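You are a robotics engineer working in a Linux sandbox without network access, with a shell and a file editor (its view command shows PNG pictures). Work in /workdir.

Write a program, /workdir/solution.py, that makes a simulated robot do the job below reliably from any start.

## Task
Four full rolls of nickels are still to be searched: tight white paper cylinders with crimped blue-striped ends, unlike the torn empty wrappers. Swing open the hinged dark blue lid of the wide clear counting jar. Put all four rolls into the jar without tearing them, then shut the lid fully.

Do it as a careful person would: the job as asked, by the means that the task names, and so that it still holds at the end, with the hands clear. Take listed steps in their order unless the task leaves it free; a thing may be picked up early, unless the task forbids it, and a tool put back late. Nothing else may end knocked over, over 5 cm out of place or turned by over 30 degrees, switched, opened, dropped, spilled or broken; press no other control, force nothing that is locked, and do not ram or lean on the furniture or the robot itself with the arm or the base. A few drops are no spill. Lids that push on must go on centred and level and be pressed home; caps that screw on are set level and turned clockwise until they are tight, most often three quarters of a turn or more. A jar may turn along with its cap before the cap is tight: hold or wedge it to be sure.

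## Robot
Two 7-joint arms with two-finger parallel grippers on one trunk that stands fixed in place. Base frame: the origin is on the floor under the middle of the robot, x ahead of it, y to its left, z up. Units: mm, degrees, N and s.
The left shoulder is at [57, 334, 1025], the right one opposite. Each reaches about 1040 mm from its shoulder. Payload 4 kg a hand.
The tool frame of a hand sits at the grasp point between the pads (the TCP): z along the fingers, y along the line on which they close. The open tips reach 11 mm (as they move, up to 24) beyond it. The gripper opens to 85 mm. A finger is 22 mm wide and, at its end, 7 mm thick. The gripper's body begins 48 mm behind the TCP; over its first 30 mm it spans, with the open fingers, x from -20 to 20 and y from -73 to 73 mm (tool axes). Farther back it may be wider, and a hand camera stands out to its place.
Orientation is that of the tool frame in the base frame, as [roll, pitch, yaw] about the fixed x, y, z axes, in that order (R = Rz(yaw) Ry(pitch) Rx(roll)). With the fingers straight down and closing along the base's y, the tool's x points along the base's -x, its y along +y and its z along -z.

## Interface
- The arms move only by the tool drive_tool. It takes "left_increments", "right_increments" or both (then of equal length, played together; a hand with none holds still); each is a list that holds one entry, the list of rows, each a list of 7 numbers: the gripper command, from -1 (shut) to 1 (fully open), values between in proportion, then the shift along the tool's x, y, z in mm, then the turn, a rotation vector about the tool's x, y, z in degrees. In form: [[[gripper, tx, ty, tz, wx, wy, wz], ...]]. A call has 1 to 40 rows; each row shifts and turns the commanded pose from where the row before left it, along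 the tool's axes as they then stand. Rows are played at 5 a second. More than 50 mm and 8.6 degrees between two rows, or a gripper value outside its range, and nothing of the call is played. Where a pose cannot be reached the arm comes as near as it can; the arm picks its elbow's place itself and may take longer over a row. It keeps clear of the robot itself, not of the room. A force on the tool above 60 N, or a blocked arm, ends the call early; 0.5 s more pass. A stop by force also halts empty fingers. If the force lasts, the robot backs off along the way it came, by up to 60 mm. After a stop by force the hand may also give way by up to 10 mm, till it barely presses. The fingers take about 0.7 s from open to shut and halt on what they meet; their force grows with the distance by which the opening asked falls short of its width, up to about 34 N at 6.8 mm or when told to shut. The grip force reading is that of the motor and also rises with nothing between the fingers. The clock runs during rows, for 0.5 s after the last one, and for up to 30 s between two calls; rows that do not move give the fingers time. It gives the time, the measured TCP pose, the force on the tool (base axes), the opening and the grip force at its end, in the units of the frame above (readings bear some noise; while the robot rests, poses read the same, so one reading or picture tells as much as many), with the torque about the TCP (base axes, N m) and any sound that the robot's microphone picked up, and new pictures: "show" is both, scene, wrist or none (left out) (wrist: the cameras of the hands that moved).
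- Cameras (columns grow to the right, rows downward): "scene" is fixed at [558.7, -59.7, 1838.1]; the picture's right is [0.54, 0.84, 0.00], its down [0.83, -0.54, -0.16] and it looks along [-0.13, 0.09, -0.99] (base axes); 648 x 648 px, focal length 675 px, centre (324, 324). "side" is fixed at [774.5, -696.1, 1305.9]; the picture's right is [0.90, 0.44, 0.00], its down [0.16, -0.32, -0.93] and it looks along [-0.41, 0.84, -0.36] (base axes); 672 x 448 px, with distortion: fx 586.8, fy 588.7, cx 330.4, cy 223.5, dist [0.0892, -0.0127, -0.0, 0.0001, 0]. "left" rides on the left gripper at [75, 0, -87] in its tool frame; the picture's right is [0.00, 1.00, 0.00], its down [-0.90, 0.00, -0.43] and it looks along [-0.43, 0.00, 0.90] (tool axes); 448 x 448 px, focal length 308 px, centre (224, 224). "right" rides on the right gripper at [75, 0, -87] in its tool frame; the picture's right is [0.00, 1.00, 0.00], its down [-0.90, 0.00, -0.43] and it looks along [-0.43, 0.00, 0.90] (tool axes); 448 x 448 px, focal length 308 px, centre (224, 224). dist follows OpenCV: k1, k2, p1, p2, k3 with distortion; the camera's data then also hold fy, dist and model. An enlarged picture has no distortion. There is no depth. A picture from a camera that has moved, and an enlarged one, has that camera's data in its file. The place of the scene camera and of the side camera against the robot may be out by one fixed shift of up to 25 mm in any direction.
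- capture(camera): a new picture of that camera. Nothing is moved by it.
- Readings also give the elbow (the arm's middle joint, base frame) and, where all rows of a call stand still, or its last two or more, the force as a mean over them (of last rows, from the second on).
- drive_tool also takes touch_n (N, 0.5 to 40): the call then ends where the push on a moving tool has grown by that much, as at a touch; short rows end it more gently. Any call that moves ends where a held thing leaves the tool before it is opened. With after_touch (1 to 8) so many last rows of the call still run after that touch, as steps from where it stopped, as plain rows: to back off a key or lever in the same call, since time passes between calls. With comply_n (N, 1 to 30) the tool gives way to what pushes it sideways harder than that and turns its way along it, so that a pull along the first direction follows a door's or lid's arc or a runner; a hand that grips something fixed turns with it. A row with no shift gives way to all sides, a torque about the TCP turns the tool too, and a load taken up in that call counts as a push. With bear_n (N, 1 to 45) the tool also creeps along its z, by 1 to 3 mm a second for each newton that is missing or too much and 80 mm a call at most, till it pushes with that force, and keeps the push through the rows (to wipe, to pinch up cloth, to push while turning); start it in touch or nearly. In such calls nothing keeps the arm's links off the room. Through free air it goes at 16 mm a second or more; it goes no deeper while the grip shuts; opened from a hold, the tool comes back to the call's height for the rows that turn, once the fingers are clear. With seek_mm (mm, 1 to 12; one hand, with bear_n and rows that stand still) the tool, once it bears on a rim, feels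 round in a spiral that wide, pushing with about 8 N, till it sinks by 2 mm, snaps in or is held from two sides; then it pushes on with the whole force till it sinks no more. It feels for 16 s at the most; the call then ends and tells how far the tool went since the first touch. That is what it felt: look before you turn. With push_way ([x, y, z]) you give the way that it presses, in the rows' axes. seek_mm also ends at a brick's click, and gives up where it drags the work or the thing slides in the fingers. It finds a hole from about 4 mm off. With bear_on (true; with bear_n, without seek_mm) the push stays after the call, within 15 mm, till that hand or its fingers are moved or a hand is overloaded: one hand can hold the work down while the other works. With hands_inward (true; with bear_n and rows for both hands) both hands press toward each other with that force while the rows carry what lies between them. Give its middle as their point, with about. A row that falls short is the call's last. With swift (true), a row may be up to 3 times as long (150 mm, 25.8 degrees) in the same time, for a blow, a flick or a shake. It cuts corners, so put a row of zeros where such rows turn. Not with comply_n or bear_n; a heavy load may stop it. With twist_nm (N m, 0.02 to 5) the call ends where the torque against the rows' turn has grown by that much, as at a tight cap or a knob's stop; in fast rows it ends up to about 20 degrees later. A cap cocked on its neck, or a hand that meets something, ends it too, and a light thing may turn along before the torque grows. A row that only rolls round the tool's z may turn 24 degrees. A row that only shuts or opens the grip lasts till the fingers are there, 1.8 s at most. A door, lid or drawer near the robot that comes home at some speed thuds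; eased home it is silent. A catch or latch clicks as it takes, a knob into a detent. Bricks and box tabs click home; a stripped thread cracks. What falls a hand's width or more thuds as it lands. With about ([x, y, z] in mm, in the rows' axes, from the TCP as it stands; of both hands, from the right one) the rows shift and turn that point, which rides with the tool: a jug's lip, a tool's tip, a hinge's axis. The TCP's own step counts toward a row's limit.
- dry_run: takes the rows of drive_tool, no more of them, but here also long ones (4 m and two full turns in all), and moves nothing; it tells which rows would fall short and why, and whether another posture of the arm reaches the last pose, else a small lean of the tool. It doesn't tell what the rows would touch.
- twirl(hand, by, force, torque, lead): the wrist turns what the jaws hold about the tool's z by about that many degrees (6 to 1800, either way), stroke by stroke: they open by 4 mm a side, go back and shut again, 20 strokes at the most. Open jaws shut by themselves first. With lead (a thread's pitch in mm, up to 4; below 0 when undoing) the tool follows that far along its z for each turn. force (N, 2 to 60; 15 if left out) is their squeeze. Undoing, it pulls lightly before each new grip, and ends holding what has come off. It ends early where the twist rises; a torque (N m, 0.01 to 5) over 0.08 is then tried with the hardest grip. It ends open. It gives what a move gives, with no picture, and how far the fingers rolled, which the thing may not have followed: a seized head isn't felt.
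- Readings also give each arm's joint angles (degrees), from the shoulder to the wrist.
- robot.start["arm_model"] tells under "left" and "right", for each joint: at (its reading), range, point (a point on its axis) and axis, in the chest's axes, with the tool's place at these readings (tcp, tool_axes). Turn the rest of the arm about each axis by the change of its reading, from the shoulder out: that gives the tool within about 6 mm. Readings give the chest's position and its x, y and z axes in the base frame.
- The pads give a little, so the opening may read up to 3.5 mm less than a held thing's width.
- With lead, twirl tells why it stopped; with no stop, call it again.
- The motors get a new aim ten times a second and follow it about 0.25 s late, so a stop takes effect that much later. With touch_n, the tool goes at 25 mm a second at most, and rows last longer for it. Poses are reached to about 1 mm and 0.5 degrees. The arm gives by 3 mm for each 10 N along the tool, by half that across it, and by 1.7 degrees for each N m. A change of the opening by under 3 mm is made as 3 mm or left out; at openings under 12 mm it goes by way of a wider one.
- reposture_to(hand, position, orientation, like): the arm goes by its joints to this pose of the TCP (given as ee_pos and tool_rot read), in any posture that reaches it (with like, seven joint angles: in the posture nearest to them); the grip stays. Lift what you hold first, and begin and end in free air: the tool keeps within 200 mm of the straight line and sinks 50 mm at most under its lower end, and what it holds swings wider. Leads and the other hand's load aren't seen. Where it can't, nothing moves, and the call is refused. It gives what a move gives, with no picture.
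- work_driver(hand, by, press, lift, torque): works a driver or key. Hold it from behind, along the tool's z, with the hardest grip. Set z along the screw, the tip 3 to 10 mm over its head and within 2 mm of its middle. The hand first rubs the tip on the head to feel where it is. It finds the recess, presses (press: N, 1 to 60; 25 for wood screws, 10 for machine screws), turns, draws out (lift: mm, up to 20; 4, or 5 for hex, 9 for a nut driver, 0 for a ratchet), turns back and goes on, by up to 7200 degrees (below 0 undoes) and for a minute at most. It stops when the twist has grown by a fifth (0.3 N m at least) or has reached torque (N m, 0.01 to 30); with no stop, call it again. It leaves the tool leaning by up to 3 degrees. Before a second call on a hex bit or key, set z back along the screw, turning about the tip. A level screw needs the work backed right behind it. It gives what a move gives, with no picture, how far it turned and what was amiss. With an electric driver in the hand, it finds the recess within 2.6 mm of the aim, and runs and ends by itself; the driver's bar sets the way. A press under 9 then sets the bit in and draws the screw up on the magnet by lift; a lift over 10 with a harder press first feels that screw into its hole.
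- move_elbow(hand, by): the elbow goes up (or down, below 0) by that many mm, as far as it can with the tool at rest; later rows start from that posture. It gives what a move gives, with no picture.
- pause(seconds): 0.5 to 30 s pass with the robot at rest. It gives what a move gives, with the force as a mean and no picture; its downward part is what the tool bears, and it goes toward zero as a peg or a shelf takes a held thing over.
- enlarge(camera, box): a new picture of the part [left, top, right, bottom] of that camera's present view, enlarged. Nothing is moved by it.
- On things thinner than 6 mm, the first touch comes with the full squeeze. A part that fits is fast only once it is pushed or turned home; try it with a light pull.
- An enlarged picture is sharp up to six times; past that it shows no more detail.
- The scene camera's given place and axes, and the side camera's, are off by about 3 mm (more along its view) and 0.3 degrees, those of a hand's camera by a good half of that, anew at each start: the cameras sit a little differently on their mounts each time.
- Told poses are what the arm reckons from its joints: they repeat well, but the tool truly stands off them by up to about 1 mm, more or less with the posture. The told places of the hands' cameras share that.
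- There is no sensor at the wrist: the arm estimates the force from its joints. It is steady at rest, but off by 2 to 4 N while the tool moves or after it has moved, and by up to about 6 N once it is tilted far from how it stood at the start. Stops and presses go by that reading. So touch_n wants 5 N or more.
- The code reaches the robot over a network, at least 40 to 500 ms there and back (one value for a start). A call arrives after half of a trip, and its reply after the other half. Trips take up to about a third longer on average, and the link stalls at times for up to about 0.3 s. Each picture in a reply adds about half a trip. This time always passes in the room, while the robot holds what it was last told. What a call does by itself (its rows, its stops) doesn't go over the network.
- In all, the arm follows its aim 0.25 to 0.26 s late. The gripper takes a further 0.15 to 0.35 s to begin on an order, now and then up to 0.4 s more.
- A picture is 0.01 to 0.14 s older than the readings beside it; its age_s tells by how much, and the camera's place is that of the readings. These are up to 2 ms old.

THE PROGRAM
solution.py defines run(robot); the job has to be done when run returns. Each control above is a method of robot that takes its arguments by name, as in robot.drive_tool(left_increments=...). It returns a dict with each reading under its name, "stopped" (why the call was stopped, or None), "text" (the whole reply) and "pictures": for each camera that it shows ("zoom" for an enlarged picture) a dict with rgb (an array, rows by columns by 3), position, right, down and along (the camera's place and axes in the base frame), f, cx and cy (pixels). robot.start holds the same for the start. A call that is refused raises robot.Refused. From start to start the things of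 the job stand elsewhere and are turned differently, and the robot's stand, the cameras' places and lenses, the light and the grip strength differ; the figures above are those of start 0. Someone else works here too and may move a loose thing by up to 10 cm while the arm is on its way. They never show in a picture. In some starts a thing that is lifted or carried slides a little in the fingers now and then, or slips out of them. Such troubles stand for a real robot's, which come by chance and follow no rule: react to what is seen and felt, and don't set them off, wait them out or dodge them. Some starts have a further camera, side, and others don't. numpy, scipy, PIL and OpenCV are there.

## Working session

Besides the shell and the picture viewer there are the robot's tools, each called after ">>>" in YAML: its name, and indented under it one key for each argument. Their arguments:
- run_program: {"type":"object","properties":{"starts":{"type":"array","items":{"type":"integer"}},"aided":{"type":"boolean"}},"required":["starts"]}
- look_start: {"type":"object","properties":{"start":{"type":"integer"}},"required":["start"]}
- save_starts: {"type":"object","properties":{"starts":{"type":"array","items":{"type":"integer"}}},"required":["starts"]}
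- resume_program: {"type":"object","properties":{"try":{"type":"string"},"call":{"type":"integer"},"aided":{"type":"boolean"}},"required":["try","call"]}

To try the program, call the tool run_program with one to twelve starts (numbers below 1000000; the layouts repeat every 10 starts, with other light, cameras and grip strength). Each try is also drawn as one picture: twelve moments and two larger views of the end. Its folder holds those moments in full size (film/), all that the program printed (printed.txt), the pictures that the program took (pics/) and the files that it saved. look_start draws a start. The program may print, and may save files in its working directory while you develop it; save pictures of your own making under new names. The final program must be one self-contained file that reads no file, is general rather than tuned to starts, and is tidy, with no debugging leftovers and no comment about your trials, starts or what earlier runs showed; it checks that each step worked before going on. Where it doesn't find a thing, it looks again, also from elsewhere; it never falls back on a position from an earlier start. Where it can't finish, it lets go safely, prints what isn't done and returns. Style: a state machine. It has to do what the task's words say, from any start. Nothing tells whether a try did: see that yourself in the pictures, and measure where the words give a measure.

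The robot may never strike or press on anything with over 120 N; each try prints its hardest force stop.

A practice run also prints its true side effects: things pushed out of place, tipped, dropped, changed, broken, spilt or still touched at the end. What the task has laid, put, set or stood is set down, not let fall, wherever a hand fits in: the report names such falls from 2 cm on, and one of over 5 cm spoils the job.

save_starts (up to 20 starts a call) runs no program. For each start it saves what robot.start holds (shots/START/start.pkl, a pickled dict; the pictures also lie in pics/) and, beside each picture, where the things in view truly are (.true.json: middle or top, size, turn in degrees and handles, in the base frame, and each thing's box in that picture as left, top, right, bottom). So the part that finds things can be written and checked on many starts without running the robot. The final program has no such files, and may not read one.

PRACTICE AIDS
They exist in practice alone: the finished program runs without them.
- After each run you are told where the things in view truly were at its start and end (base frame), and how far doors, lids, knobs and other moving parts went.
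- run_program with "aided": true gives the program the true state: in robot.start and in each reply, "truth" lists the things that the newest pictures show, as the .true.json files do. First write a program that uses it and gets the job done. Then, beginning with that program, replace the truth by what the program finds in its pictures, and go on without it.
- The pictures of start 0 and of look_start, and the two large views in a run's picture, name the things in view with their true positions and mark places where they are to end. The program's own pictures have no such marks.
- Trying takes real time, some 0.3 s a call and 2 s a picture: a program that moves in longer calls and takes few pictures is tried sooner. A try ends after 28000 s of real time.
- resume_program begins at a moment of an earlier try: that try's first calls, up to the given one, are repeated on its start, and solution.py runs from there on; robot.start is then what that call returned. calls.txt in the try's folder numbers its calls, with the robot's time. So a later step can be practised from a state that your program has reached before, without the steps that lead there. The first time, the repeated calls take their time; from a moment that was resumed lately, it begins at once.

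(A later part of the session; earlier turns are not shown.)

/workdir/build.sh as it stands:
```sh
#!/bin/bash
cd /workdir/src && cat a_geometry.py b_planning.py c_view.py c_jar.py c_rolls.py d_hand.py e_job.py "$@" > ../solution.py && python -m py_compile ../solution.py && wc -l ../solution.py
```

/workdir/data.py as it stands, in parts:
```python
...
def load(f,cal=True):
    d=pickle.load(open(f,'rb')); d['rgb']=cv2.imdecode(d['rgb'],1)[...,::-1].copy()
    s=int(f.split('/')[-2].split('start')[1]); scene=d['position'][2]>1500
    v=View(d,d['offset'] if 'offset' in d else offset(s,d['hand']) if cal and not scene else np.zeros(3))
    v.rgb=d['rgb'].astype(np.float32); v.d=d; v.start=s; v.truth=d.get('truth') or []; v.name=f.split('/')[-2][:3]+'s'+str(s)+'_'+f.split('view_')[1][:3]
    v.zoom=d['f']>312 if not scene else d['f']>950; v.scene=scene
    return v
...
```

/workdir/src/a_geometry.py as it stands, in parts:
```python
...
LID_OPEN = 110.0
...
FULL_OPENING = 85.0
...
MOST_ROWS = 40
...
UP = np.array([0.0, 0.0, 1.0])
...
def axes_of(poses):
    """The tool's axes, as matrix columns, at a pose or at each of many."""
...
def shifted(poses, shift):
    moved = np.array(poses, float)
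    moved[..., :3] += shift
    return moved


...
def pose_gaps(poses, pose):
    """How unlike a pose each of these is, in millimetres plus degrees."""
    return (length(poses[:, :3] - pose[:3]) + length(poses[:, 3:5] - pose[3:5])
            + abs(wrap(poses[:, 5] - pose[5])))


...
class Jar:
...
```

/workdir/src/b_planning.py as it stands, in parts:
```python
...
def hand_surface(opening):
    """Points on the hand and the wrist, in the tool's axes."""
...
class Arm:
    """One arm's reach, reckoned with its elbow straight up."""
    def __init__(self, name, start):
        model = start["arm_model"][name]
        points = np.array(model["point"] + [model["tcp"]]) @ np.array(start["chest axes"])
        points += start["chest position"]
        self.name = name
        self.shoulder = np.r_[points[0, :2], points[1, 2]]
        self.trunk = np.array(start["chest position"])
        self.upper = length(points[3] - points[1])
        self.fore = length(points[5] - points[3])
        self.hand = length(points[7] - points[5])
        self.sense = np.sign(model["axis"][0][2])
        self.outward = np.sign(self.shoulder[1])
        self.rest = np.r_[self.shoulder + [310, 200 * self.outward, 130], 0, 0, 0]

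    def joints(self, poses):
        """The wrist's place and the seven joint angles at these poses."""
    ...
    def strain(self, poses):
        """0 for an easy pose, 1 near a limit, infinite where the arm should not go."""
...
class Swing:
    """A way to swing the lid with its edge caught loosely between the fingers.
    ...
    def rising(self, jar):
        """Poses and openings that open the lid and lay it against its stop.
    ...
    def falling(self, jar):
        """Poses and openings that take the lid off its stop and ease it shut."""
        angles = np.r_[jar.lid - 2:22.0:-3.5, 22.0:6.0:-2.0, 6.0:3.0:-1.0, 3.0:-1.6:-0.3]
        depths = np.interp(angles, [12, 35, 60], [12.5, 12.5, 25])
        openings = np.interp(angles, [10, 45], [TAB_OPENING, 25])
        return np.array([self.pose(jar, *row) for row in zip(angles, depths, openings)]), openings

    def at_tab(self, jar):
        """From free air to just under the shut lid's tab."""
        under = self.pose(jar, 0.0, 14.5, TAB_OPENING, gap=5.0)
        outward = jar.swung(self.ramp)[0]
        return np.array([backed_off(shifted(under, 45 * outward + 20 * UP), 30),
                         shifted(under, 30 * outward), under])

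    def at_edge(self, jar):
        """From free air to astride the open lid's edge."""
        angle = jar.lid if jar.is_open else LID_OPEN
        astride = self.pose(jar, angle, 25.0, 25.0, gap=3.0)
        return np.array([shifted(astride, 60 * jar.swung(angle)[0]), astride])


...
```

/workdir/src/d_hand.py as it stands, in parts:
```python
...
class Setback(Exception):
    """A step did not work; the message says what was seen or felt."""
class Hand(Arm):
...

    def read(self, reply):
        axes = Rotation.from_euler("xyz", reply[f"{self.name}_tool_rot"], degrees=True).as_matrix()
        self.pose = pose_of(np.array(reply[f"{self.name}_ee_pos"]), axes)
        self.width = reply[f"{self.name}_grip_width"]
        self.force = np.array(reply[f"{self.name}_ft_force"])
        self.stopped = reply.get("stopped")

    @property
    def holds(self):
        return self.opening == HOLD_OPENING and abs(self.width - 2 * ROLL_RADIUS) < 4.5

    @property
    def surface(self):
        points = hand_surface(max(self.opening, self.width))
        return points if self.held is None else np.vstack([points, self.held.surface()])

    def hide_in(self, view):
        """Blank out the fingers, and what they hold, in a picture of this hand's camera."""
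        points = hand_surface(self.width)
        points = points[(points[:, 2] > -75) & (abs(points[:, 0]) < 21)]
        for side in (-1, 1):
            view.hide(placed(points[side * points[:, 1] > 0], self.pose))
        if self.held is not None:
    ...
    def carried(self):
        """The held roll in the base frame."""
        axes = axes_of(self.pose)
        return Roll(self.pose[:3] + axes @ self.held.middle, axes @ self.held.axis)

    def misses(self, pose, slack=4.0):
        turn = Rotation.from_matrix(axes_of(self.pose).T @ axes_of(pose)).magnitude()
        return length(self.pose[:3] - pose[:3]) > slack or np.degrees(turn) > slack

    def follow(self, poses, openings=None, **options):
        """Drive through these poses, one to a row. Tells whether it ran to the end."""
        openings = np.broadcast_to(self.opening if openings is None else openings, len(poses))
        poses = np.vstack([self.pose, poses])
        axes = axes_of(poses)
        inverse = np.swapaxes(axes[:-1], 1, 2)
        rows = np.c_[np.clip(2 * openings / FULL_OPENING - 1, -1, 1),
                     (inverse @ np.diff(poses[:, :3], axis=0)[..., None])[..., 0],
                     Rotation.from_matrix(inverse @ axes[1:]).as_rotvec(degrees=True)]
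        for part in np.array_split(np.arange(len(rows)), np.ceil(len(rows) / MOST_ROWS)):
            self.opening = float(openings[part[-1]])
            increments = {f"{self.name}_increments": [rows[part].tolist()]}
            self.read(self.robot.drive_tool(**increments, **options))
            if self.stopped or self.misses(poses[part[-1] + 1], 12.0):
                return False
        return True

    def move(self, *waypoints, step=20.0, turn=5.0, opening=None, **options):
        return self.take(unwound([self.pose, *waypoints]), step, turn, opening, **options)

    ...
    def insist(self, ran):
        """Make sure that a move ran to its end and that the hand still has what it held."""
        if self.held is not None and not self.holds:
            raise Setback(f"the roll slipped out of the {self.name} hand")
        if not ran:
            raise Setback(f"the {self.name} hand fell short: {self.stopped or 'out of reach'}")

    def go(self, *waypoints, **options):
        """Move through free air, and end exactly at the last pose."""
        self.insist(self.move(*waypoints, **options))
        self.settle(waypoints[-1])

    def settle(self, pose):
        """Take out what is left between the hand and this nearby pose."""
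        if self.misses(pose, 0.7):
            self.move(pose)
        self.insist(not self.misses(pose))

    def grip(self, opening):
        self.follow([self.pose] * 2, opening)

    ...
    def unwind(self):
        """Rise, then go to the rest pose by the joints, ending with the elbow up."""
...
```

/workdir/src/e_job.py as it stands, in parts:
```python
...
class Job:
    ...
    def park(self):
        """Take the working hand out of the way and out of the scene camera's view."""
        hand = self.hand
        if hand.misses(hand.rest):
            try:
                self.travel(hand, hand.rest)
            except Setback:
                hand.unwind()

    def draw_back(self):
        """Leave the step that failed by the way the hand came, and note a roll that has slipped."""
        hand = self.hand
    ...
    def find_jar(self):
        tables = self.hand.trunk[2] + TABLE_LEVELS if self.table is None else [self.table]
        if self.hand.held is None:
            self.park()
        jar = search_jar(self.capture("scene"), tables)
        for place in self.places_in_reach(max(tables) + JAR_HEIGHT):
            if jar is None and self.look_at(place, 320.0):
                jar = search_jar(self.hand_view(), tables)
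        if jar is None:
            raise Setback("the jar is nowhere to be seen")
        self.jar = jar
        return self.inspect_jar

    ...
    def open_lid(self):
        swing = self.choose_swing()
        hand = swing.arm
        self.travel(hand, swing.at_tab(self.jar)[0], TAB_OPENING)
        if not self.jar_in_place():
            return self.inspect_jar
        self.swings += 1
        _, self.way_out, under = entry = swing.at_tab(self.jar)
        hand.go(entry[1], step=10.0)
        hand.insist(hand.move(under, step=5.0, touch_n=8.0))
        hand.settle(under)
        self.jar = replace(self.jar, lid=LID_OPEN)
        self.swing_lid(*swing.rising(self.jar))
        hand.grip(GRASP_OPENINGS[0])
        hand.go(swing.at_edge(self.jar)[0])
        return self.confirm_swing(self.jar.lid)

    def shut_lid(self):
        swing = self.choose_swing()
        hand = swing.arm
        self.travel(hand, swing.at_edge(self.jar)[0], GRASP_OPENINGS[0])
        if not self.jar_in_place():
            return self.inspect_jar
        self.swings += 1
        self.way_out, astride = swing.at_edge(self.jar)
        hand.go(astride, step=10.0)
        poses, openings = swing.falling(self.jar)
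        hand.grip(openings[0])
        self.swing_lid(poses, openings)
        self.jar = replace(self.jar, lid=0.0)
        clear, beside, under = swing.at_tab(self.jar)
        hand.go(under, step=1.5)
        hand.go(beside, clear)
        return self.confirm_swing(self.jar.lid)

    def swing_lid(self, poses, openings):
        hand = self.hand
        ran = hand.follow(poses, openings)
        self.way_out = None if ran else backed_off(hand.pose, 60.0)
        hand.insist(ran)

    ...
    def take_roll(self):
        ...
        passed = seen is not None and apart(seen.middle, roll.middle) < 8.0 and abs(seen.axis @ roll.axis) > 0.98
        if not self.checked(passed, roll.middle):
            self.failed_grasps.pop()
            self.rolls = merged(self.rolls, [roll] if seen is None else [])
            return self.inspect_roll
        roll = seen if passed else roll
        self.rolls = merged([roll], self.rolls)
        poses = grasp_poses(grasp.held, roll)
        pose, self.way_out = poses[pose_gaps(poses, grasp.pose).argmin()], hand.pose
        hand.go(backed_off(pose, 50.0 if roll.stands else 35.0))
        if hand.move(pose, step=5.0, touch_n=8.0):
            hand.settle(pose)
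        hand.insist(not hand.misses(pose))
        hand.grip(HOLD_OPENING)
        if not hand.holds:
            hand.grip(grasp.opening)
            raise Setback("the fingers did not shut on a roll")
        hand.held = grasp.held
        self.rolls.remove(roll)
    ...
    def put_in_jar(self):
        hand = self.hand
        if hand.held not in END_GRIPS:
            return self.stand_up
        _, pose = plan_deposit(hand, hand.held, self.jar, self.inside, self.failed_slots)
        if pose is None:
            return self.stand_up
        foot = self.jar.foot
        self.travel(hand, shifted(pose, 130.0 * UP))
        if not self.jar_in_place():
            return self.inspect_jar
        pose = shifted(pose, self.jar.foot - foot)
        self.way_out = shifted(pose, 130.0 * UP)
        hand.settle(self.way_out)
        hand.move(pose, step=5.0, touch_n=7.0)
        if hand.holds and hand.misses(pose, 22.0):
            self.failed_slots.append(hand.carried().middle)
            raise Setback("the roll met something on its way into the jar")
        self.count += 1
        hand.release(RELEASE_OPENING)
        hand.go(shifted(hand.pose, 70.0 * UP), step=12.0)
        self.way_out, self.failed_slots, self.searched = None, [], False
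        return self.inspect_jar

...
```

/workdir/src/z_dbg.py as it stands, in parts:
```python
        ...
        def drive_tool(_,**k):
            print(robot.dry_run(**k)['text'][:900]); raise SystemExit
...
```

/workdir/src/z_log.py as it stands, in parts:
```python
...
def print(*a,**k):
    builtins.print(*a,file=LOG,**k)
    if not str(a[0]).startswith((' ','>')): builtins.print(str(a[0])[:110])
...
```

```bash
cd /workdir; cat src/z_log.py; cat src/c_view.py src/c_jar.py src/c_rolls.py; ls runs | tail -30
```

```text
import pickle,builtins,inspect,time
LOG=open('log.txt','w',buffering=1)
np.set_printoptions(suppress=True,precision=1,linewidth=200)
def print(*a,**k):
    builtins.print(*a,file=LOG,**k)
    if not str(a[0]).startswith((' ','>')): builtins.print(str(a[0])[:110])
class Proxy:
    def __init__(s, r): s.r=r; s.start=r.start; s.Refused=r.Refused; s.n=0; s.truth=[]; s.clock=0; s.seen={}
    def __getattr__(s, k):
        f=getattr(s.r,k)
        def g(**a):
            r=f(**a); s.n+=1; s.clock=r.get('clock',s.clock)
            for p in r.get('pictures',{}).values(): p['truth']=r.get('truth'); p['call']=s.n; s.truth=r.get('truth') or []
            if 'heard' in r['text']: print('   HEARD', s.n, r['text'][r['text'].find('heard'):][:60].split('\n')[0])
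            if r.get('stopped'): print('   STOP', s.n, r['stopped'])
            if 'out of reach' in r['text']: print('   REACH', s.n)
            return r
        return g
_V=View
class View(_V):
    def __init__(s,p,offset=(0,0,0)):
        super().__init__(p,offset)
        h=JOB.hand
        pickle.dump(dict(p,rgb=cv2.imencode('.png',np.asarray(p['rgb'])[...,::-1])[1],offset=np.array(offset),tag=JOB.tag,hand=h.name,pose=h.pose,width=h.width,held=None if h.held is None else (h.held.middle,h.held.axis)),open('view_%03d_%s.pkl'%(p['call'],JOB.tag),'wb'))
def tr(n): return [t for t in JOB.robot.truth if t['name']==n]
def logged(name):
    f=getattr(Job,name)
    def g(self,*a):
        self.tag=name; t0=time.process_time()
        print('>',name,self.robot.n,round(self.robot.clock),self.hand.name[0])
        r=f(self,*a)
        if name=='inspect_jar' and self.jar is not None:
            j=self.jar; J=tr('counting jar')
            print('   jar',j.foot,round(j.heading,1),round(j.lid,1),'in',len(self.inside),self.count,*(['err',j.foot+65*UP-J[0]['centre'],'tilt',J[0]['tilt'],[t['tilt'] for t in tr('nickel roll') if apart(t['centre'],j.foot)<55]] if J else []))
        if name in('find_rolls','inspect_roll'): print('   rolls',[(r.middle.round().tolist()[:2],'S' if r.stands else 'L') for r in self.rolls])
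        if time.process_time()-t0>8: print('   cpu',round(time.process_time()-t0))
        return r
    g.__name__=name; setattr(Job,name,g)
for n in 'get_ready find_jar inspect_jar find_rolls open_lid shut_lid inspect_roll take_roll stand_up put_in_jar recover withdraw'.split(): logged(n)
_c=Job.checked
def checked(self,passed,place):
    r=_c(self,passed,place)
    if not passed: print('   CHECK failed',place,'goes on' if r else '')
    return r
Job.checked=checked
_g=Job.choose_grasp
def choose_grasp(self,roll):
    g=_g(self,roll); print('   grasp',g.arm.name,(END_GRIPS+SIDE_GRIPS).index(g.held),g.pose,g.opening,round(g.cost,1)); return g
Job.choose_grasp=choose_grasp
def run(robot):
    global JOB
    JOB=Job(Proxy(robot)); JOB.run()
# ---------------------------------------------------------------- pictures

class View:
    """A picture with its camera, which truly sits `offset` (in its own axes) off its told place."""

    def __init__(self, picture, offset=(0.0, 0.0, 0.0)):
        rgb = np.asarray(picture["rgb"], np.float32)
        self.axes = np.array([picture["right"], picture["down"], picture["along"]], float)
        self.place = np.array(picture["position"], float) + np.asarray(offset) @ self.axes
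        self.focal = picture["f"]
        self.centre = np.array([picture["cx"], picture["cy"]], float)
        self.size = np.array(rgb.shape[1::-1])
        self.logs = np.log(cv2.GaussianBlur(rgb, (0, 0), 0.8) + 8.0)
        red, self.green, self.blue = cv2.split(self.logs)
        self.coolness = np.minimum((self.green + self.blue) / 2, 2 * self.blue - self.green + 0.2) - red

    def pixels(self, points):
        seen = (points - self.place) @ self.axes.T
        return self.centre + self.focal * seen[..., :2] / np.maximum(seen[..., 2:], 1.0)

    def scale(self, point):
        """Pixels to the millimetre at a place."""
        return self.focal / max((point - self.place) @ self.axes[2], 1.0)

    def on_level(self, pixels, height):
        rays = (np.asarray(pixels) - self.centre) / self.focal @ self.axes[:2] + self.axes[2]
        return self.place + rays * (height - self.place[2]) / np.minimum(rays[..., 2:], -1e-3)

    def shows(self, point, margin):
        return np.all(abs(self.pixels(point) - self.size / 2) < self.size / 2 - margin * self.scale(point))

    def hide(self, points):
        """Blank out the colour where a thing with these points on it covers the picture."""
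        ahead = points[(points - self.place) @ self.axes[2] > 25]
        cv2.fillConvexPoly(self.coolness, cv2.convexHull(self.pixels(ahead).astype(np.int32)), np.nan)

    def sample(self, image, points):
        """An image's values at these places; NaN outside the picture."""
        pixels = (self.pixels(points) - 0.5).astype(np.float32).reshape(-1, points.shape[-2], 2)
        values = cv2.remap(image, pixels, None, cv2.INTER_LINEAR, borderValue=[np.nan] * 4)
        return values.reshape(points.shape[:-1] + image.shape[2:])

    def contrasts(self, image, points, tangents, outward, gap):
        """By how much an image is higher just inside than just outside the edges at these points."""
        normals = unit(np.cross(tangents, points - self.place))
        normals *= gap * np.sign(dot(normals, outward))[..., None]
        return self.sample(image, points - normals) - self.sample(image, points + normals)


def refine(score, guess, spread, rounds=12):
    """Climb a score by a random search that narrows; the score is told how wide it still is."""
    random = np.random.default_rng(0)
    moves = np.diag(spread) if np.ndim(spread) == 1 else np.array(spread, float)
    for width in np.geomspace(1.0, 0.05, rounds):
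        tries = guess + random.normal(size=(200, len(moves))) @ moves
        best = tries[np.argsort(-score(tries, width))[:25]]
        guess, moves = best.mean(0), (best - guess) / np.sqrt(len(best))
    return guess


def evidence(contrasts, noise):
    """The mean of many contrasts, of which none counts for much alone."""
    return np.arcsinh(np.nan_to_num(contrasts) / noise).mean(-1)


def agreement(contrasts, share):
    """1 where this share of the edges is in view and they are all as expected, about 0 by chance."""
    in_view = max(np.isfinite(contrasts).sum(), share * contrasts.size)
    return np.nansum(np.clip(contrasts / 0.08, -1, 1)) / in_view


def peaks(image, separation, least, count):
    """The indices of an image's highest local maxima, the highest first."""
    found = np.argwhere((image == ndimage.maximum_filter(image, 2 * separation + 1)) & (image > least))
    return [tuple(index) for index in sorted(found, key=lambda index: -image[tuple(index)])[:count]]


def level_grid(middle, radius, spacing):
    steps = np.arange(-radius, radius + 0.1, spacing)
    x, y = np.meshgrid(steps, steps, indexing="ij")
    return middle + np.stack([x, y, 0 * x], -1)


def edges(*lines):
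    """Points, tangents and outward directions along lines given as (start, end, outward, count)."""
    rows = [(point, unit(np.subtract(end, start, dtype=float)), outward)
            for start, end, outward, count in lines for point in np.linspace(start, end, count)]
    return np.array(rows, float).transpose(1, 0, 2)


def camera_offset(view, pose, opening):
    """How far a hand's camera sits off its told place, going by where it sees the pads' edges."""
    tip, pad = finger_reach(opening) + 0.6, opening / 2
    half = edges(((-10.5, pad, tip - 30), (-10.5, pad, tip - 6), AHEAD, 14),
                 ((-6, pad, tip), (6, pad, tip), UP, 12),
                 ((10, pad + 1.5, tip - 1.6), (10, pad + 5, tip - 1.6), UP, 10),
                 ((11, pad + 1.5, tip - 33), (11, pad + 1.5, tip - 6), AHEAD, 10),
                 ((11, pad + 6.8, tip - 33), (11, pad + 6.8, tip - 6), AHEAD, 8))
    points, tangents, outward = np.hstack([half, half * [1, -1, 1]]) @ axes_of(pose).T

    def score(offsets, width):
        seen = pose[:3] + points - (offsets @ view.axes)[:, None]
        contrasts = view.contrasts(view.logs, seen, tangents, outward, max(2.5 * width, 0.45))
        return evidence(length(contrasts), 0.15) - (length(offsets) / 30) ** 2

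    return refine(score, np.zeros(3), [2.5, 2.5, 4.0])


# ---------------------------------------------------------------- finding the jar

def circle(radius, headings, middle):
    """Points, tangents and outward directions on a level circle."""
    return np.array([middle + radius * direction(headings), direction(headings + 90), direction(headings)])


def rectangle(along, half_length, half_width, up):
    """The edges of a patch on the lid; the four points toward the hinge come last."""
    near, far, inset = along - half_length, along + half_length, half_width - 2
    return edges(((near + 2, -half_width, up), (far - 2, -half_width, up), (0, -1, 0), 3),
                 ((near + 2, half_width, up), (far - 2, half_width, up), (0, 1, 0), 3),
                 ((far, -inset, up), (far, inset, up), (1, 0, 0), 4),
                 ((near, -inset, up), (near, inset, up), (-1, 0, 0), 4))


LID_DISC = circle(LID_RADIUS, np.r_[20.0:160.0:8.0, -20.0:-160.0:-8.0], np.array([HINGE_OFFSET, 0, LID_TOP]))
LID_TAB = rectangle(TAB_END - 7, 7, TAB_HALF_WIDTH, TAB_TOP)[:, :-4]
LID_OUTLINE = np.hstack([LID_DISC, LID_TAB])
LID_THICKNESS = np.repeat([LID_TOP - LID_UNDERSIDE, TAB_TOP - TAB_UNDERSIDE],
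                          [LID_DISC.shape[1], LID_TAB.shape[1]])
LID_DISPLAY = rectangle(HINGE_OFFSET + 28, 8, 23, LID_TOP + 0.5)
LID_BUTTON = rectangle(HINGE_OFFSET - 30, 6, 11, LID_TOP + 3)
JAR_MOUTH = circle(JAR_BORE, np.arange(0.0, 360.0, 7.5), JAR_HEIGHT * UP)
JAR_BOTTOM = circle(JAR_BORE, np.arange(0.0, 360.0, 15.0), JAR_FLOOR * UP)


def jar_contrasts(view, jars, gap):
    """For rows of (foot, heading, lid): the contrasts along the lid's outline and along finer details.

    The blue lid is cooler in colour than what is around it or set into it,
    and the open jar's rim and bottom are a little cooler than its wall.
    """
    feet, front, angle = jars[:, None, :3], direction(jars[:, 3]), jars[:, 4:]
    axes = np.stack([cos(angle) * front + sin(angle) * UP, np.cross(UP, front),
                     cos(angle) * UP - sin(angle) * front], 1)
    hinges, normal = feet + HINGE_HEIGHT * UP - HINGE_OFFSET * front[:, None], axes[:, 2:]
    points, tangents, outward = LID_OUTLINE[:, None] @ axes
    to_camera = view.place - hinges - points
    underside = (dot(to_camera, normal) > 0) == (dot(to_camera, outward) > 0)
    points = hinges + points - (underside * LID_THICKNESS)[..., None] * normal
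    outline = view.contrasts(view.coolness, points, tangents, outward, gap)
    if angle.mean() < LID_OPEN / 2:
        points, tangents, outward = np.hstack([LID_DISPLAY, LID_BUTTON])[:, None] @ axes
        return outline, -view.contrasts(view.coolness, hinges + points, tangents, outward, gap)
    mouth, bottom = (view.contrasts(view.coolness, feet + points, tangents, outward, gap)
                     for points, tangents, outward in (JAR_MOUTH, JAR_BOTTOM))
    return outline, 3.0 * np.hstack([-mouth, bottom])


def jar_scores(view, jars, gap):
    outline, details = jar_contrasts(view, jars, gap)
    return evidence(outline, 0.06) + 0.6 * evidence(details, 0.06)


def fit_jar(view, jar, shift=4.0, turn=3.0, rise=0.0, swing=0.0):
    """The jar near this guess that suits the picture best, with its contrasts."""
    middle = jar.on_lid((HINGE_OFFSET, 0, 0))
    sight, finest = middle - view.place, 1.3 / view.scale(middle)
    spread = np.diag([shift, shift, 0.0, turn, swing])
    spread[2, :3] = rise * sight / sight[2]
    best = refine(lambda jars, width: jar_scores(view, jars, max(1.2 * shift * width, finest)),
                  np.r_[jar.foot, jar.heading, jar.lid], spread)
    return Jar(best[:3], best[3], best[4]), jar_contrasts(view, best[None], max(finest, 1.5))


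def search_jar(view, tables, near=None):
    """The jar, open or shut, on a table of about one of these heights: anywhere, or near a place."""
    scale = view.scale(view.on_level(view.size / 2, np.mean(tables) + JAR_HEIGHT))
    filled = ndimage.grey_closing(np.fmax(view.coolness, -0.7), int(24 * scale))
    blobs = ndimage.gaussian_filter(filled, 22 * scale, mode="constant", cval=-0.5)
    shifts = np.arange(-32.0, 33.0, 8.0)
    x, y, heading, table = np.array(list(itertools.product(shifts, shifts, range(0, 360, 12), tables))).T
    guesses = []
    for index, lid in itertools.product(peaks(blobs, int(25 * scale), -0.6, 5), (0.0, LID_OPEN)):
        height = table + HINGE_HEIGHT + HINGE_OFFSET * sin(lid)
        middles = view.on_level(index[::-1], height[:, None])
        feet = middles + np.c_[x, y, table - height] + HINGE_OFFSET * (1 - cos(lid)) * direction(heading)
        scores = jar_scores(view, np.c_[feet, heading, np.full(len(feet), lid)], 6.0)
        for sector in range(6):
            best = np.argmax(np.where(heading // 60 == sector, scores, -np.inf))
            if near is None or apart(feet[best], near) < 160.0:
                guesses.append((scores[best], Jar(feet[best], heading[best], lid)))
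    found, best_quality = None, 1.08
    for _, guess in sorted(guesses, key=lambda guess: -guess[0])[:10]:
        jar, (outline, details) = fit_jar(view, guess, 6.0, 7.0, np.ptp(tables) / len(tables) / 2)
        quality = agreement(outline, 0.5) + agreement(details, 0.5) / 2
        if quality > best_quality:
            found, best_quality = jar, quality
    return found


# ---------------------------------------------------------------- finding the rolls

def stripes(view, arcs, angles):
    """The strength and the purity of a crimp's stripes along arcs with points five degrees apart."""
    values = view.sample(view.green, arcs)
    ripple = np.nan_to_num(values[..., 2:-2] - (values[..., :-4] + values[..., 4:]) / 2) / 2
    strength = 2 * abs(np.mean(ripple * np.exp(1j * STRIPE_COUNT * np.radians(angles[2:-2])), -1))
    return strength, strength / np.sqrt(2 * np.mean(ripple ** 2, -1) + 1e-4)


def standing_rolls(view, ground, radius):
    """Rolls that stand around this place, told from coins by the ring of stripes on their end."""
    grid = level_grid(ground + ROLL_LENGTH * UP, radius + 12, 0.5)
    offsets = level_grid(np.zeros(3), 12, 0.5)
    flat = view.sample(view.green, grid)
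    flat = np.nan_to_num(flat - cv2.GaussianBlur(flat, (0, 0), 3))
    ring = np.exp(-((length(offsets) - CRIMP_RADIUS) / 0.9) ** 2)
    kernels = [ring * wave(STRIPE_COUNT * heading_of(offsets)) / ring.sum() for wave in (sin, cos)]
    response = np.hypot(*(cv2.filter2D(flat, -1, kernel) for kernel in kernels))
    angles = np.arange(-10.0, 370.0, 5.0)
    crimp = CRIMP_RADIUS * direction(angles)
    rolls = []
    for index in peaks(response, 36, 0.01, 16):
        top = refine(lambda tops, _: stripes(view, tops[:, None] + crimp, angles)[0],
                     grid[index], [0.4, 0.4, 0.0], rounds=3)
        if stripes(view, top + crimp, angles)[1] > 0.74:
            rolls.append(standing_roll(top - ROLL_LENGTH * UP))
    return rolls


def lying_contrasts(view, rolls, gap):
    """For rows of (middle, heading): the contrasts along a lying roll's sides, and its ends' stripes."""
    middles, axes = rolls[:, None, :3], direction(rolls[:, None, 3])
    sideways = unit(np.cross(axes, view.place - middles))
    spine = middles + np.linspace(-0.42, 0.42, 14)[:, None] * ROLL_LENGTH * axes
    sides = [view.contrasts(view.blue, spine + ROLL_RADIUS * outward, axes, outward, gap)
             for outward in (sideways, -sideways)]
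    angles = np.arange(-60.0, 60.0, 5.0)
    arc = ROLL_RADIUS * (cos(angles)[:, None] * np.cross(sideways, axes) + sin(angles)[:, None] * sideways)
    along = (ROLL_LENGTH / 2 - np.array([1.2, 3.0, 4.8]))[:, None] * axes
    bands = np.array([middles - along, middles + along])
    return np.hstack(sides), *stripes(view, bands[..., None, :] + arc[:, None], angles)


def lying_rolls(view, ground, radius):
    """Rolls that lie around this place: straight white bars with stripes at both ends."""
    grid = level_grid(ground + (ROLL_RADIUS + 1.5) * UP, radius + 40, 2.0)
    offsets = level_grid(np.zeros(3), 40, 2.0)
    flat = np.nan_to_num(view.sample(view.blue, grid), nan=np.median(view.blue))
    headings, responses = np.arange(0.0, 180.0, 10.0), []
    for heading in headings:
        along, across = offsets @ direction(heading), offsets @ direction(heading + 90)
        boxes = [(abs(along) < 36) & (abs(across - place) < half) for place, half in ((0, 9), (17, 4), (-17, 4))]
        body, left, right = (cv2.filter2D(flat, -1, box / box.sum()) for box in boxes)
        responses.append(body - (left + right) / 2 - abs(left - right) / 4)

    def score(tries, width):
        sides, strength, _ = lying_contrasts(view, tries, max(4.0 * width, 0.8))
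        return evidence(sides, 0.1) + evidence(np.hstack(strength), 0.08)

    rolls = []
    for index in peaks(np.max(responses, 0), 7, 0.1, 14):
        heading = headings[np.argmax([response[index] for response in responses])]
        spread = [[*5 * direction(heading), 0], [*2 * direction(heading + 90), 0], [0, 0, 0, 4]]
        best = refine(score, np.r_[grid[index], heading], spread)
        sides, _, purity = lying_contrasts(view, best[None], 1.5)
        ends = np.median(purity, -1)
        if np.mean(sides > 0.1) > 0.7 and ends.min() > 0.5 and ends.mean() > 0.66:
            rolls.append(Roll(best[:3], direction(best[3])))
    return rolls


def merged(rolls, others):
    """These rolls, and such of the others as are not one of them seen again."""
    rolls = list(rolls)
    for other in others:
        if all(apart(other.middle, roll.middle) > 1.8 * ROLL_RADIUS for roll in rolls):
            rolls.append(other)
    return rolls


def search_rolls(view, ground, radius):
    """The rolls around a place. Seen at a slant, a standing one is not taken for a lying one too."""
    standing = standing_rolls(view, ground, radius)
    shadows = [view.on_level(view.pixels(roll.middle), ground[2] + ROLL_RADIUS) for roll in standing]
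    return merged(standing, [roll for roll in lying_rolls(view, ground, radius)
                             if all(roll.distance(shadow) > 0 for shadow in shadows)])


def bare_spots(view, jar, rolls):
    """Places between the jar and the rolls where the table shows nothing that would upset a roll."""
    corners = np.vstack([jar.foot + JAR_MOUTH[0]] + [roll.surface() for roll in rolls])
    sides = ConvexHull(corners[:, :2]).equations
    grid = level_grid(jar.foot, 600.0, 20.0).reshape(-1, 3)
    grid = grid[(grid[:, :2] @ sides[:, :2].T + sides[:, 2]).max(1) < -ROLL_RADIUS]
    patch = level_grid(np.zeros(3), 24.0, 3.0).reshape(-1, 3)
    colours = view.sample(view.logs, grid[:, None] + patch[length(patch) < 25])
    tints = view.sample(view.coolness, grid)
    return list(grid[(np.ptp(colours, axis=1).max(1) < 0.4) & (abs(tints - np.nanmedian(tints)) < 0.4)])

016_start20
017_start20
018_start20
018_start26
018_start33
018_start34
018_start35
018_start36
018_start37
018_start38
018_start39
018_start40
018_start41
018_start42
019_start35
020_start33
021_start43
021_start44
021_start45
021_start47
022_start44
022_start47
022_start48
022_start49
023_start36
023_start38
023_start41
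023_start42
024_start42
025_start42
```

```bash
cd /workdir; cat runs/025_start42/printed.txt | head -50; cat runs/024_start42/printed.txt | head -40; cat solution.py | head -60
```

```text
{'stopped': None, 'text': 'every row is in reach', 'every row is in reach': ''}
{'stopped': None, 'text': 'left hand would fall short: row 2 (row 2: joint 6 at its end (1 is at the shoulder); short by 216.0 mm and 0.0 degrees; no clear posture reaches the last pose from here)', 'left hand would fall short': 'row 2 (row 2: joint 6 at its end (1 is at the shoulder); short by 216.0 mm and 0.0 degrees; no clear posture reaches the last pose from here)'}
{'stopped': None, 'text': 'every row is in reach', 'every row is in reach': ''}
['right_ee_pos: [351.6, -248.5, 1009.1]', 'right_tool_rot: [179.7, 59.8, -103.5]', 'right_ft_force: [0.1, 0.8, 0.7]', 'right_mean force: [0.03, 0.85, 0.64]', 'right_moment: [-0.44, -0.04, 0.16]', 'right_grip_width: 25.2', 'right_grip_force: 0.0', 'right_joint angles: [-169.7, -33.0, -107.8, 128.9, -54.8, 107.9, -10.1]', 'right_elbow: [287.9, -275.0, 1374.0]', "right joints allow a turn about the tool's z of: [170.0, -190.0]"]
[ 351.6 -248.5 1009.1  -13.6  -58.2 -103.3] [-37.8  16.6   0.  130.3 -53.7  77.  -30.8] 0.29205350844433287
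1.05 right 40 90 -60 -60 1
1.06 left 40 90 75 75 -1
1.06 left 35 90 75 75 -1
1.06 left 35 105 75 75 -1
1.08 left 40 105 75 75 -1
1.09 right 35 90 -60 -60 1
1.15 left 35 90 75 75 1
1.25 right 35 90 -60 -60 -1
[ 352.7 -248.7 1010.8  -13.1  -58.6 -104. ] [-37.6  16.9   0.  129.6 -53.5  77.6 -32.3] 0.26
[ 373.  -253.5 1016.6   -9.2  -59.6 -107.8] [-34.8  19.7   0.  123.3 -52.3  80.4 -42.3] 0.03
[ 394.  -258.4 1018.6   -5.5  -60.8 -111.6] [-32.6  23.5   0.  117.  -51.4  83.3 -51.2] 0.0
[ 415.  -263.4 1016.7   -1.8  -62.1 -115.5] [-30.8  27.8   0.  110.8 -50.7  86.3 -59.2] 0.0
[ 435.2 -268.1 1011.     1.8  -63.6 -119.4] [-29.4  32.6   0.  104.8 -50.2  89.2 -66.5] 0.0
[ 455.3 -272.9 1003.4    5.3  -65.3 -123.4] [-28.2  37.5   0.   98.6 -50.   92.4 -73.6] 0.0
[ 476.3 -277.9  994.1    8.6  -67.1 -127.4] [-27.1  42.8   0.   92.1 -50.1  95.9 -80.7] 0.0
[ 490.8 -281.   985.4   11.8  -69.1 -131.6] [-26.4  47.4   0.   86.7 -50.4  99.2 -87.3] 0.01
[ 502.1 -283.4  966.8   13.1  -70.  -133.4] [-26.   51.3   0.   83.5 -50.6 100.  -89.4] 0.02
right hand would fall short: row 12, 13, 14, 15, 16, 17, 18, 19, 20, 22, 23, 26 (row 12: joint 1, 6 at its end (1 is at the shoulder); short by 4.0 mm and 1.0 degrees; another posture of the arm reaches the last pose)
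def run(robot):
    for rows in ([[0,0,0,-10,0,0,0]],[[0,0,0,-10,0,0,0],[0,0,900,0,0,0,0]],[[0,0,0,0,0,0,0]]*40):
        r=robot.dry_run(left_increments=[rows]); print({k:v for k,v in r.items() if k!='pictures'})
```

```bash
cd /workdir; cat runs/023_start42/log.txt; head -30 runs/023_start42/calls.txt | cut -c1-250; python -c "
import pickle,glob
s=pickle.load(open(sorted(glob.glob('shots/*/start.pkl'))[0],'rb'))
print(s['arm_model']['right']); print(s['arm_model']['left'])"
```

```text
> get_ready 0 0 r
> find_jar 6 15 r
> inspect_jar 7 15 r
   jar [ 453.6 -255.3  760.1] 349.4 0.0 in 0 0 err [-2.4 -0.3  0.1] tilt 0 []
> find_rolls 12 22 r
   rolls [([527.0, 31.0], 'S'), ([658.0, 32.0], 'L'), ([663.0, 143.0], 'L'), ([527.0, 151.0], 'S')]
> open_lid 20 28 r
> inspect_jar 30 63 l
   jar [ 453.6 -256.8  760.1] 346.5 110.0 in 0 0 err [-0.4 -1.8  0.1] tilt 0 []
> inspect_roll 34 70 l
   rolls [([529.0, 28.0], 'S'), ([530.0, 149.0], 'S'), ([658.0, 32.0], 'L'), ([663.0, 143.0], 'L')]
> take_roll 38 75 l
   grasp left 0 [523.1  28.4 848.1 -15.    0.  360. ] 50.0 0.1
> put_in_jar 49 94 l
> inspect_jar 56 112 l
   jar [ 452.8 -256.4  760.1] 346.7 110.0 in 1 1 err [-1.2 -1.4  0.1] tilt 0 [0]
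> inspect_roll 60 115 l
   rolls [([529.0, 149.0], 'S'), ([658.0, 32.0], 'L'), ([663.0, 143.0], 'L')]
> take_roll 64 121 l
   grasp right 1 [532.2 143.4 848.1   7.5 -13.  300. ] 50.0 0.9
   HEARD 80 heard: thud
   INJECT drop
put_in_jar: injected drop
> recover 80 157 r
> inspect_jar 83 163 r
   jar [ 451.5 -254.7  760.1] -12.8 110.0 in 2 2 err [-2.5  0.3  0.1] tilt 0 [0, 0]
> inspect_roll 88 167 r
   rolls [([663.0, 141.0], 'L'), ([659.0, 31.0], 'L')]
> take_roll 92 173 r
   grasp right 2 [647.4  31.  791.3 -45.    0.3  -0.4] 50.0 0.4
> put_in_jar 102 190 r
> stand_up 102 190 r
   STOP 105 stopped in row 26 (right hand): the force on the tool changed by as much as was asked; the commanded pose now lies on the row's line, as far along as the tool got
> inspect_roll 107 209 r
   rolls [([592.0, 6.0], 'S'), ([663.0, 141.0], 'L')]
> take_roll 111 215 r
   grasp right 0 [586.7   9.  848.1 -13.    7.5 330. ] 50.0 0.0
> put_in_jar 119 230 r
> inspect_jar 126 248 r
   jar [ 451.6 -254.9  760.1] -12.8 110.0 in 3 3 err [-2.4  0.1  0.1] tilt 0 [0, 0, 0]
> inspect_roll 131 252 r
   rolls [([663.0, 141.0], 'L')]
> take_roll 135 258 r
   grasp right 2 [651.4 141.  791.3 -45.    0.1  -0.2] 50.0 0.3
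> put_in_jar 144 276 r
> stand_up 144 276 r
   STOP 147 stopped in row 24 (right hand): the force on the tool changed by as much as was asked; the commanded pose now lies on the row's line, as far along as the tool got
> inspect_roll 149 294 r
   rolls [([593.0, 126.0], 'S')]
> take_roll 153 299 r
   grasp right 0 [586.5 127.8 848.1 -14.5   3.9 345. ] 50.0 0.0
> put_in_jar 164 318 r
> inspect_jar 172 339 r
   jar [ 452.  -255.7  760.1] 347.0 110.0 in 4 4 err [-2.  -0.7  0.1] tilt 0 [0, 0, 0, 0]
> shut_lid 176 342 r
   CHECK failed [ 452.  -255.7  760.1] 
> inspect_jar 181 357 l
   jar [ 453.3 -256.6  760.1] -13.3 110.0 in 4 4 err [-0.7 -1.6  0.1] tilt 0 [0, 0, 0, 0]
> shut_lid 186 365 l
   CHECK failed [ 453.3 -256.6  760.1] goes on
   REACH 193
shut_lid: the right hand fell short: out of reach
> recover 193 387 r
   REACH 194
   HEARD 195 heard: thud
> inspect_jar 196 396 r
   jar [ 451.8 -255.   760.1] 347.1 0.0 in 4 4 err [-2.2 -0.   0.1] tilt 0 [0, 0, 0, 0]
> withdraw 201 400 r
Done: all four rolls are in the jar and its lid is shut.
1 0.1 s capture
2 0.2 s capture
3 1.5 s drive_tool
4 8.1 s reposture_to
5 8.8 s drive_tool
6 14.9 s reposture_to
7 15.0 s capture
8 20.9 s drive_tool
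9 22.1 s drive_tool
10 22.2 s capture
11 23.8 s capture
12 23.9 s enlarge
13 26.9 s drive_tool
14 28.1 s drive_tool
15 28.1 s capture
16 28.3 s enlarge
17 30.0 s enlarge
18 30.9 s enlarge
19 31.9 s enlarge
20 32.8 s enlarge
21 42.0 s drive_tool
22 43.2 s drive_tool
23 43.3 s capture
24 45.7 s drive_tool
25 48.3 s drive_tool
26 53.3 s drive_tool
27 58.1 s drive_tool
28 60.0 s drive_tool
29 62.0 s drive_tool
30 63.2 s drive_tool
{'at': [29.87, 1.1, 0.77, 74.33, -0.05, 104.61, 150.88], 'range': [[-175.0, 175.0], [-126.0, 126.0], [-175.0, 175.0], [2.0, 145.0], [-175.0, 175.0], [-117.0, 117.0], [-175.0, 175.0]], 'point': [[60.0, -330.0, -128.4], [62.7, -334.7, 0.0], [69.4, -338.2, 210.3], [69.7, -330.6, 420.7], [242.9, -226.9, 473.1], [332.4, -176.9, 499.8], [332.2, -176.7, 332.3]], 'axis': [[0.0, 0.0, 1.0], [-0.498, 0.8672, 0.0], [-0.0166, -0.0095, -0.9998], [-0.4863, 0.8738, -0.0003], [-0.8456, -0.4708, -0.2515], [-0.4865, 0.8737, 0.0006], [0.0008, -0.0002, 1.0]], 'slides': [False, False, False, False, False, False, False], 'tcp': [332.1, -176.7, 190.3], 'tool_axes': [[-1.0, 0.0002, 0.0008], [0.0002, 1.0, 0.0002], [-0.0008, 0.0002, -1.0]]}
{'at': [-39.68, 25.34, -87.58, 83.84, 25.44, 94.59, 134.57], 'range': [[-175.0, 175.0], [-126.0, 126.0], [-175.0, 175.0], [2.0, 145.0], [-175.0, 175.0], [-117.0, 117.0], [-175.0, 175.0]], 'point': [[60.0, 330.0, -128.4], [56.6, 334.1, 0.0], [121.8, 396.5, 190.1], [186.8, 450.1, 383.0], [328.2, 298.1, 402.2], [402.1, 222.6, 410.6], [401.9, 222.7, 243.1]], 'axis': [[0.0, 0.0, -1.0], [-0.6385, 0.7696, 0.0], [0.3294, 0.2732, 0.9038], [0.668, 0.609, -0.4276], [0.6987, -0.711, 0.079], [0.7132, 0.701, 0.0007], [-0.0002, 0.0012, -1.0]], 'slides': [False, False, False, False, False, False, False], 'tcp': [401.9, 222.9, 101.1], 'tool_axes': [[-1.0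, 0.0011, 0.0002], [0.0011, 1.0, 0.0012], [-0.0002, 0.0012, -1.0]]}
```

```bash
cd /workdir; cat > /tmp/ed.py <<'EOF'
def sub(f,a,b):
    p='/workdir/src/'+f; s=open(p).read(); assert s.count(a)==1,(f,a,s.count(a)); open(p,'w').write(s.replace(a,b))
EOF
cat > /tmp/e1.py <<'EOF'
import sys; sys.path.insert(0,'/tmp')
from ed import sub
sub('d_hand.py','''        self.force = np.array(reply[f"{self.name}_ft_force"])
''','''        self.angles = np.array(reply[f"{self.name}_joint angles"])
''')
sub('d_hand.py','''    @property
    def surface(self):
        points = hand_surface(max''','''    @property
    def twisted(self):
        """Whether the arm has strayed far from the elbow-up posture that the plans reckon with."""
        return abs(self.angles - self.joints(self.pose)[1]).max() > 80.0

    @property
    def surface(self):
        points = hand_surface(max''')
sub('d_hand.py','''    def follow(self, poses, openings=None, **options):
        """Drive through these poses, one to a row. Tells whether it ran to the end."""
        openings = np.broadcast_to(self.opening if openings is None else openings, len(poses))
        poses = np.vstack([self.pose, poses])
        axes = axes_of(poses)
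        inverse = np.swapaxes(axes[:-1], 1, 2)
        rows = np.c_[np.clip(2 * openings / FULL_OPENING - 1, -1, 1),
                     (inverse @ np.diff(poses[:, :3], axis=0)[..., None])[..., 0],
                     Rotation.from_matrix(inverse @ axes[1:]).as_rotvec(degrees=True)]
        for part in np.array_split(np.arange(len(rows)), np.ceil(len(rows) / MOST_ROWS)):
            self.opening = float(openings[part[-1]])
            increments = {f"{self.name}_increments": [rows[part].tolist()]}
            self.read(self.robot.drive_tool(**increments, **options))
            if self.stopped or self.misses(poses[part[-1] + 1], 12.0):
                return False
        return True
''','''    def increments(self, first, poses, openings):
        """The argument that takes this hand from the first pose through the others, one to a row."""
        poses = np.vstack([first, poses])
        axes = axes_of(poses)
        inverse = np.swapaxes(axes[:-1], 1, 2)
        rows = np.c_[np.clip(2 * openings / FULL_OPENING - 1, -1, 1),
                     (inverse @ np.diff(poses[:, :3], axis=0)[..., None])[..., 0],
                     Rotation.from_matrix(inverse @ axes[1:]).as_rotvec(degrees=True)]
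        return {f"{self.name}_increments": [rows.tolist()]}

    def rehearse(self, *poses):
        """Make sure that the arm, from the posture it now has, reaches all of these poses."""
        increments = self.increments(self.pose, poses, np.full(len(poses), self.opening))
        if "fall short" in self.robot.dry_run(**increments)["text"]:
            raise Setback(f"the {self.name} arm would fall short")

    def follow(self, poses, openings=None, **options):
        """Drive through these poses, one to a row. Tells whether it ran to the end."""
        openings = np.broadcast_to(self.opening if openings is None else openings, len(poses))
        poses, first = np.asarray(poses), self.pose
        for part in np.array_split(np.arange(len(poses)), np.ceil(len(poses) / MOST_ROWS)):
            increments = self.increments(first, poses[part], openings[part])
            self.read(self.robot.drive_tool(**increments, **options))
            first, self.opening = poses[part[-1]], float(openings[part[-1]])
            if self.stopped or self.misses(first, 12.0):
                return False
        return True
''')
sub('e_job.py','''            except Setback:
                hand.unwind()
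''','''            except Setback:
                hand.unwind()
        if hand.twisted:
            hand.unwind()
''')
sub('e_job.py','''        _, self.way_out, under = entry = swing.at_tab(self.jar)
        hand.go(entry[1], step=10.0)
        hand.insist(hand.move(under, step=5.0, touch_n=8.0))
        hand.settle(under)
        self.jar = replace(self.jar, lid=LID_OPEN)
        self.swing_lid(*swing.rising(self.jar))
''','''        _, beside, under = swing.at_tab(self.jar)
        poses, openings = swing.rising(self.jar)
        hand.rehearse(beside, under, *poses[::2], swing.at_edge(self.jar)[0])
        self.way_out = beside
        hand.go(beside, step=10.0)
        hand.insist(hand.move(under, step=5.0, touch_n=8.0))
        hand.settle(under)
        self.jar = replace(self.jar, lid=LID_OPEN)
        self.swing_lid(poses, openings)
''')
sub('e_job.py','''        self.way_out, astride = swing.at_edge(self.jar)
        hand.go(astride, step=10.0)
        poses, openings = swing.falling(self.jar)
        hand.grip(openings[0])
        self.swing_lid(poses, openings)
        self.jar = replace(self.jar, lid=0.0)
        clear, beside, under = swing.at_tab(self.jar)
        hand.go(under, step=1.5)
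''','''        above, astride = swing.at_edge(self.jar)
        poses, openings = swing.falling(self.jar)
        clear, beside, under = swing.at_tab(self.jar)
        hand.rehearse(astride, *poses[::2], under, beside, clear)
        self.way_out = above
        hand.go(astride, step=10.0)
        hand.grip(openings[0])
        self.swing_lid(poses, openings)
        self.jar = replace(self.jar, lid=0.0)
        hand.go(under, step=1.5)
''')
sub('e_job.py','''        pose, self.way_out = poses[pose_gaps(poses, grasp.pose).argmin()], hand.pose
''','''        pose, self.way_out = poses[pose_gaps(poses, grasp.pose).argmin()], hand.pose
        hand.rehearse(pose, shifted(pose, 25.0 * UP))
''')
sub('e_job.py','''        hand.settle(self.way_out)
        hand.move(pose, step=5.0, touch_n=7.0)
        if hand.holds and hand.misses(pose, 22.0):
            self.failed_slots.append(hand.carried().middle)
''','''        self.failed_slots.append(hand.carried().middle)
        hand.rehearse(self.way_out, pose)
        hand.settle(self.way_out)
        hand.move(pose, step=5.0, touch_n=7.0)
        if hand.holds and hand.misses(pose, 22.0):
''')
sub('e_job.py','''        if self.hand.held is None:
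            self.park()
        return self.find_jar if''','''        if self.hand.held is None or self.hand.twisted:
            self.park()
        return self.find_jar if''')
sub('b_planning.py','[310, 200 * self.outward, 130]','[370, 200 * self.outward, 130]')
sub('z_log.py','''            if 'out of reach' in r['text']: print('   REACH', s.n)
''','''            if 'out of reach' in r['text']: print('   REACH', s.n)
            if k=='dry_run' and 'fall short' in r['text']: print('   DRY', s.n, r['text'][:200])
''')
sub('z_log.py','''        print('>',name,self.robot.n,round(self.robot.clock),self.hand.name[0])
''','''        h=self.hand; print('>',name,self.robot.n,round(self.robot.clock),h.name[0],'dev',round(abs(h.angles-h.joints(h.pose)[1]).max()),h.angles.round().astype(int).tolist() if h.twisted else '')
''')
EOF
python /tmp/e1.py && ./build.sh z_log.py; cat > /tmp/c.py <<'EOF'
import sys,pickle,glob; sys.path.insert(0,'/workdir')
import os; os.chdir('/tmp')
from solution import *
for f in sorted(glob.glob('/workdir/shots/*/start.pkl'))[:12]:
    s=pickle.load(open(f,'rb'))
    for n in ('right','left'):
        a=Arm(n,s); print(f[-14:],n,a.rest[:3].round(),a.joints(a.rest)[1].round(),a.strain(a.rest).round(2))
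j=Jar(np.array([450,-100,760.]),30,110); sw=Swing(a,35,90,0,0,1); print(len(sw.rising(j)[0]),len(sw.falling(j)[0]))
EOF
python /tmp/c.py; cat /tmp/log.txt
```

```text
1598 ../solution.py
ts/0/start.pkl
ts/0/start.pkl
ts/1/start.pkl
ts/1/start.pkl
s/10/start.pkl
s/10/start.pkl
s/11/start.pkl
s/11/start.pkl
s/12/start.pkl
s/12/start.pkl
s/13/start.pkl
s/13/start.pkl
s/14/start.pkl
s/14/start.pkl
s/15/start.pkl
s/15/start.pkl
s/16/start.pkl
s/16/start.pkl
s/17/start.pkl
s/17/start.pkl
s/18/start.pkl
s/18/start.pkl
s/19/start.pkl
s/19/start.pkl
43
ts/0/start.pkl right [ 430. -530. 1155.] [-28.  15.   0.  69.   0.  96.  28.] 0.0
ts/0/start.pkl left [ 430.  530. 1155.] [-28.  15.   0.  69.   0.  96.  28.] 0.0
ts/1/start.pkl right [ 430. -530. 1155.] [-28.  15.   0.  69.  -0.  96.  28.] 0.0
ts/1/start.pkl left [ 430.  530. 1155.] [-28.  15.   0.  69.  -0.  96.  28.] 0.0
s/10/start.pkl right [ 430. -530. 1155.] [-28.  15.   0.  69.  -0.  96.  28.] 0.0
s/10/start.pkl left [ 430.  530. 1155.] [-28.  15.   0.  69.   0.  96.  28.] 0.0
s/11/start.pkl right [ 430. -530. 1155.] [-28.  15.   0.  69.   0.  96.  28.] 0.0
s/11/start.pkl left [ 430.  530. 1155.] [-28.  15.   0.  69.   0.  96.  28.] 0.0
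s/12/start.pkl right [ 430. -530. 1155.] [-28.  15.   0.  69.  -0.  96.  28.] 0.0
s/12/start.pkl left [ 430.  530. 1155.] [-28.  15.   0.  69.  -0.  96.  28.] 0.0
s/13/start.pkl right [ 430. -530. 1155.] [-28.  15.   0.  69.  -0.  96.  28.] 0.0
s/13/start.pkl left [ 430.  530. 1155.] [-28.  15.   0.  69.   0.  96.  28.] 0.0
s/14/start.pkl right [ 430. -530. 1155.] [-28.  15.   0.  69.   0.  96.  28.] 0.0
s/14/start.pkl left [ 430.  530. 1155.] [-28.  15.   0.  69.   0.  96.  28.] 0.0
s/15/start.pkl right [ 430. -530. 1155.] [-28.  15.   0.  69.   0.  96.  28.] 0.0
s/15/start.pkl left [ 430.  530. 1155.] [-28.  15.   0.  69.   0.  96.  28.] 0.0
s/16/start.pkl right [ 430. -530. 1155.] [-28.  15.   0.  69.   0.  96.  28.] 0.0
s/16/start.pkl left [ 430.  530. 1155.] [-28.  15.   0.  69.   0.  96.  28.] 0.0
s/17/start.pkl right [ 430. -530. 1155.] [-28.  15.   0.  69.  -0.  96.  28.] 0.0
s/17/start.pkl left [ 430.  530. 1155.] [-28.  15.   0.  69.   0.  96.  28.] 0.0
s/18/start.pkl right [ 430. -530. 1155.] [-28.  15.   0.  69.   0.  96.  28.] 0.0
s/18/start.pkl left [ 430.  530. 1155.] [-28.  15.   0.  69.   0.  96.  28.] 0.0
s/19/start.pkl right [ 430. -530. 1155.] [-28.  15.   0.  69.  -0.  96.  28.] 0.0
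s/19/start.pkl left [ 430.  530. 1155.] [-28.  15.   0.  69.   0.  96.  28.] 0.0
43 52
```

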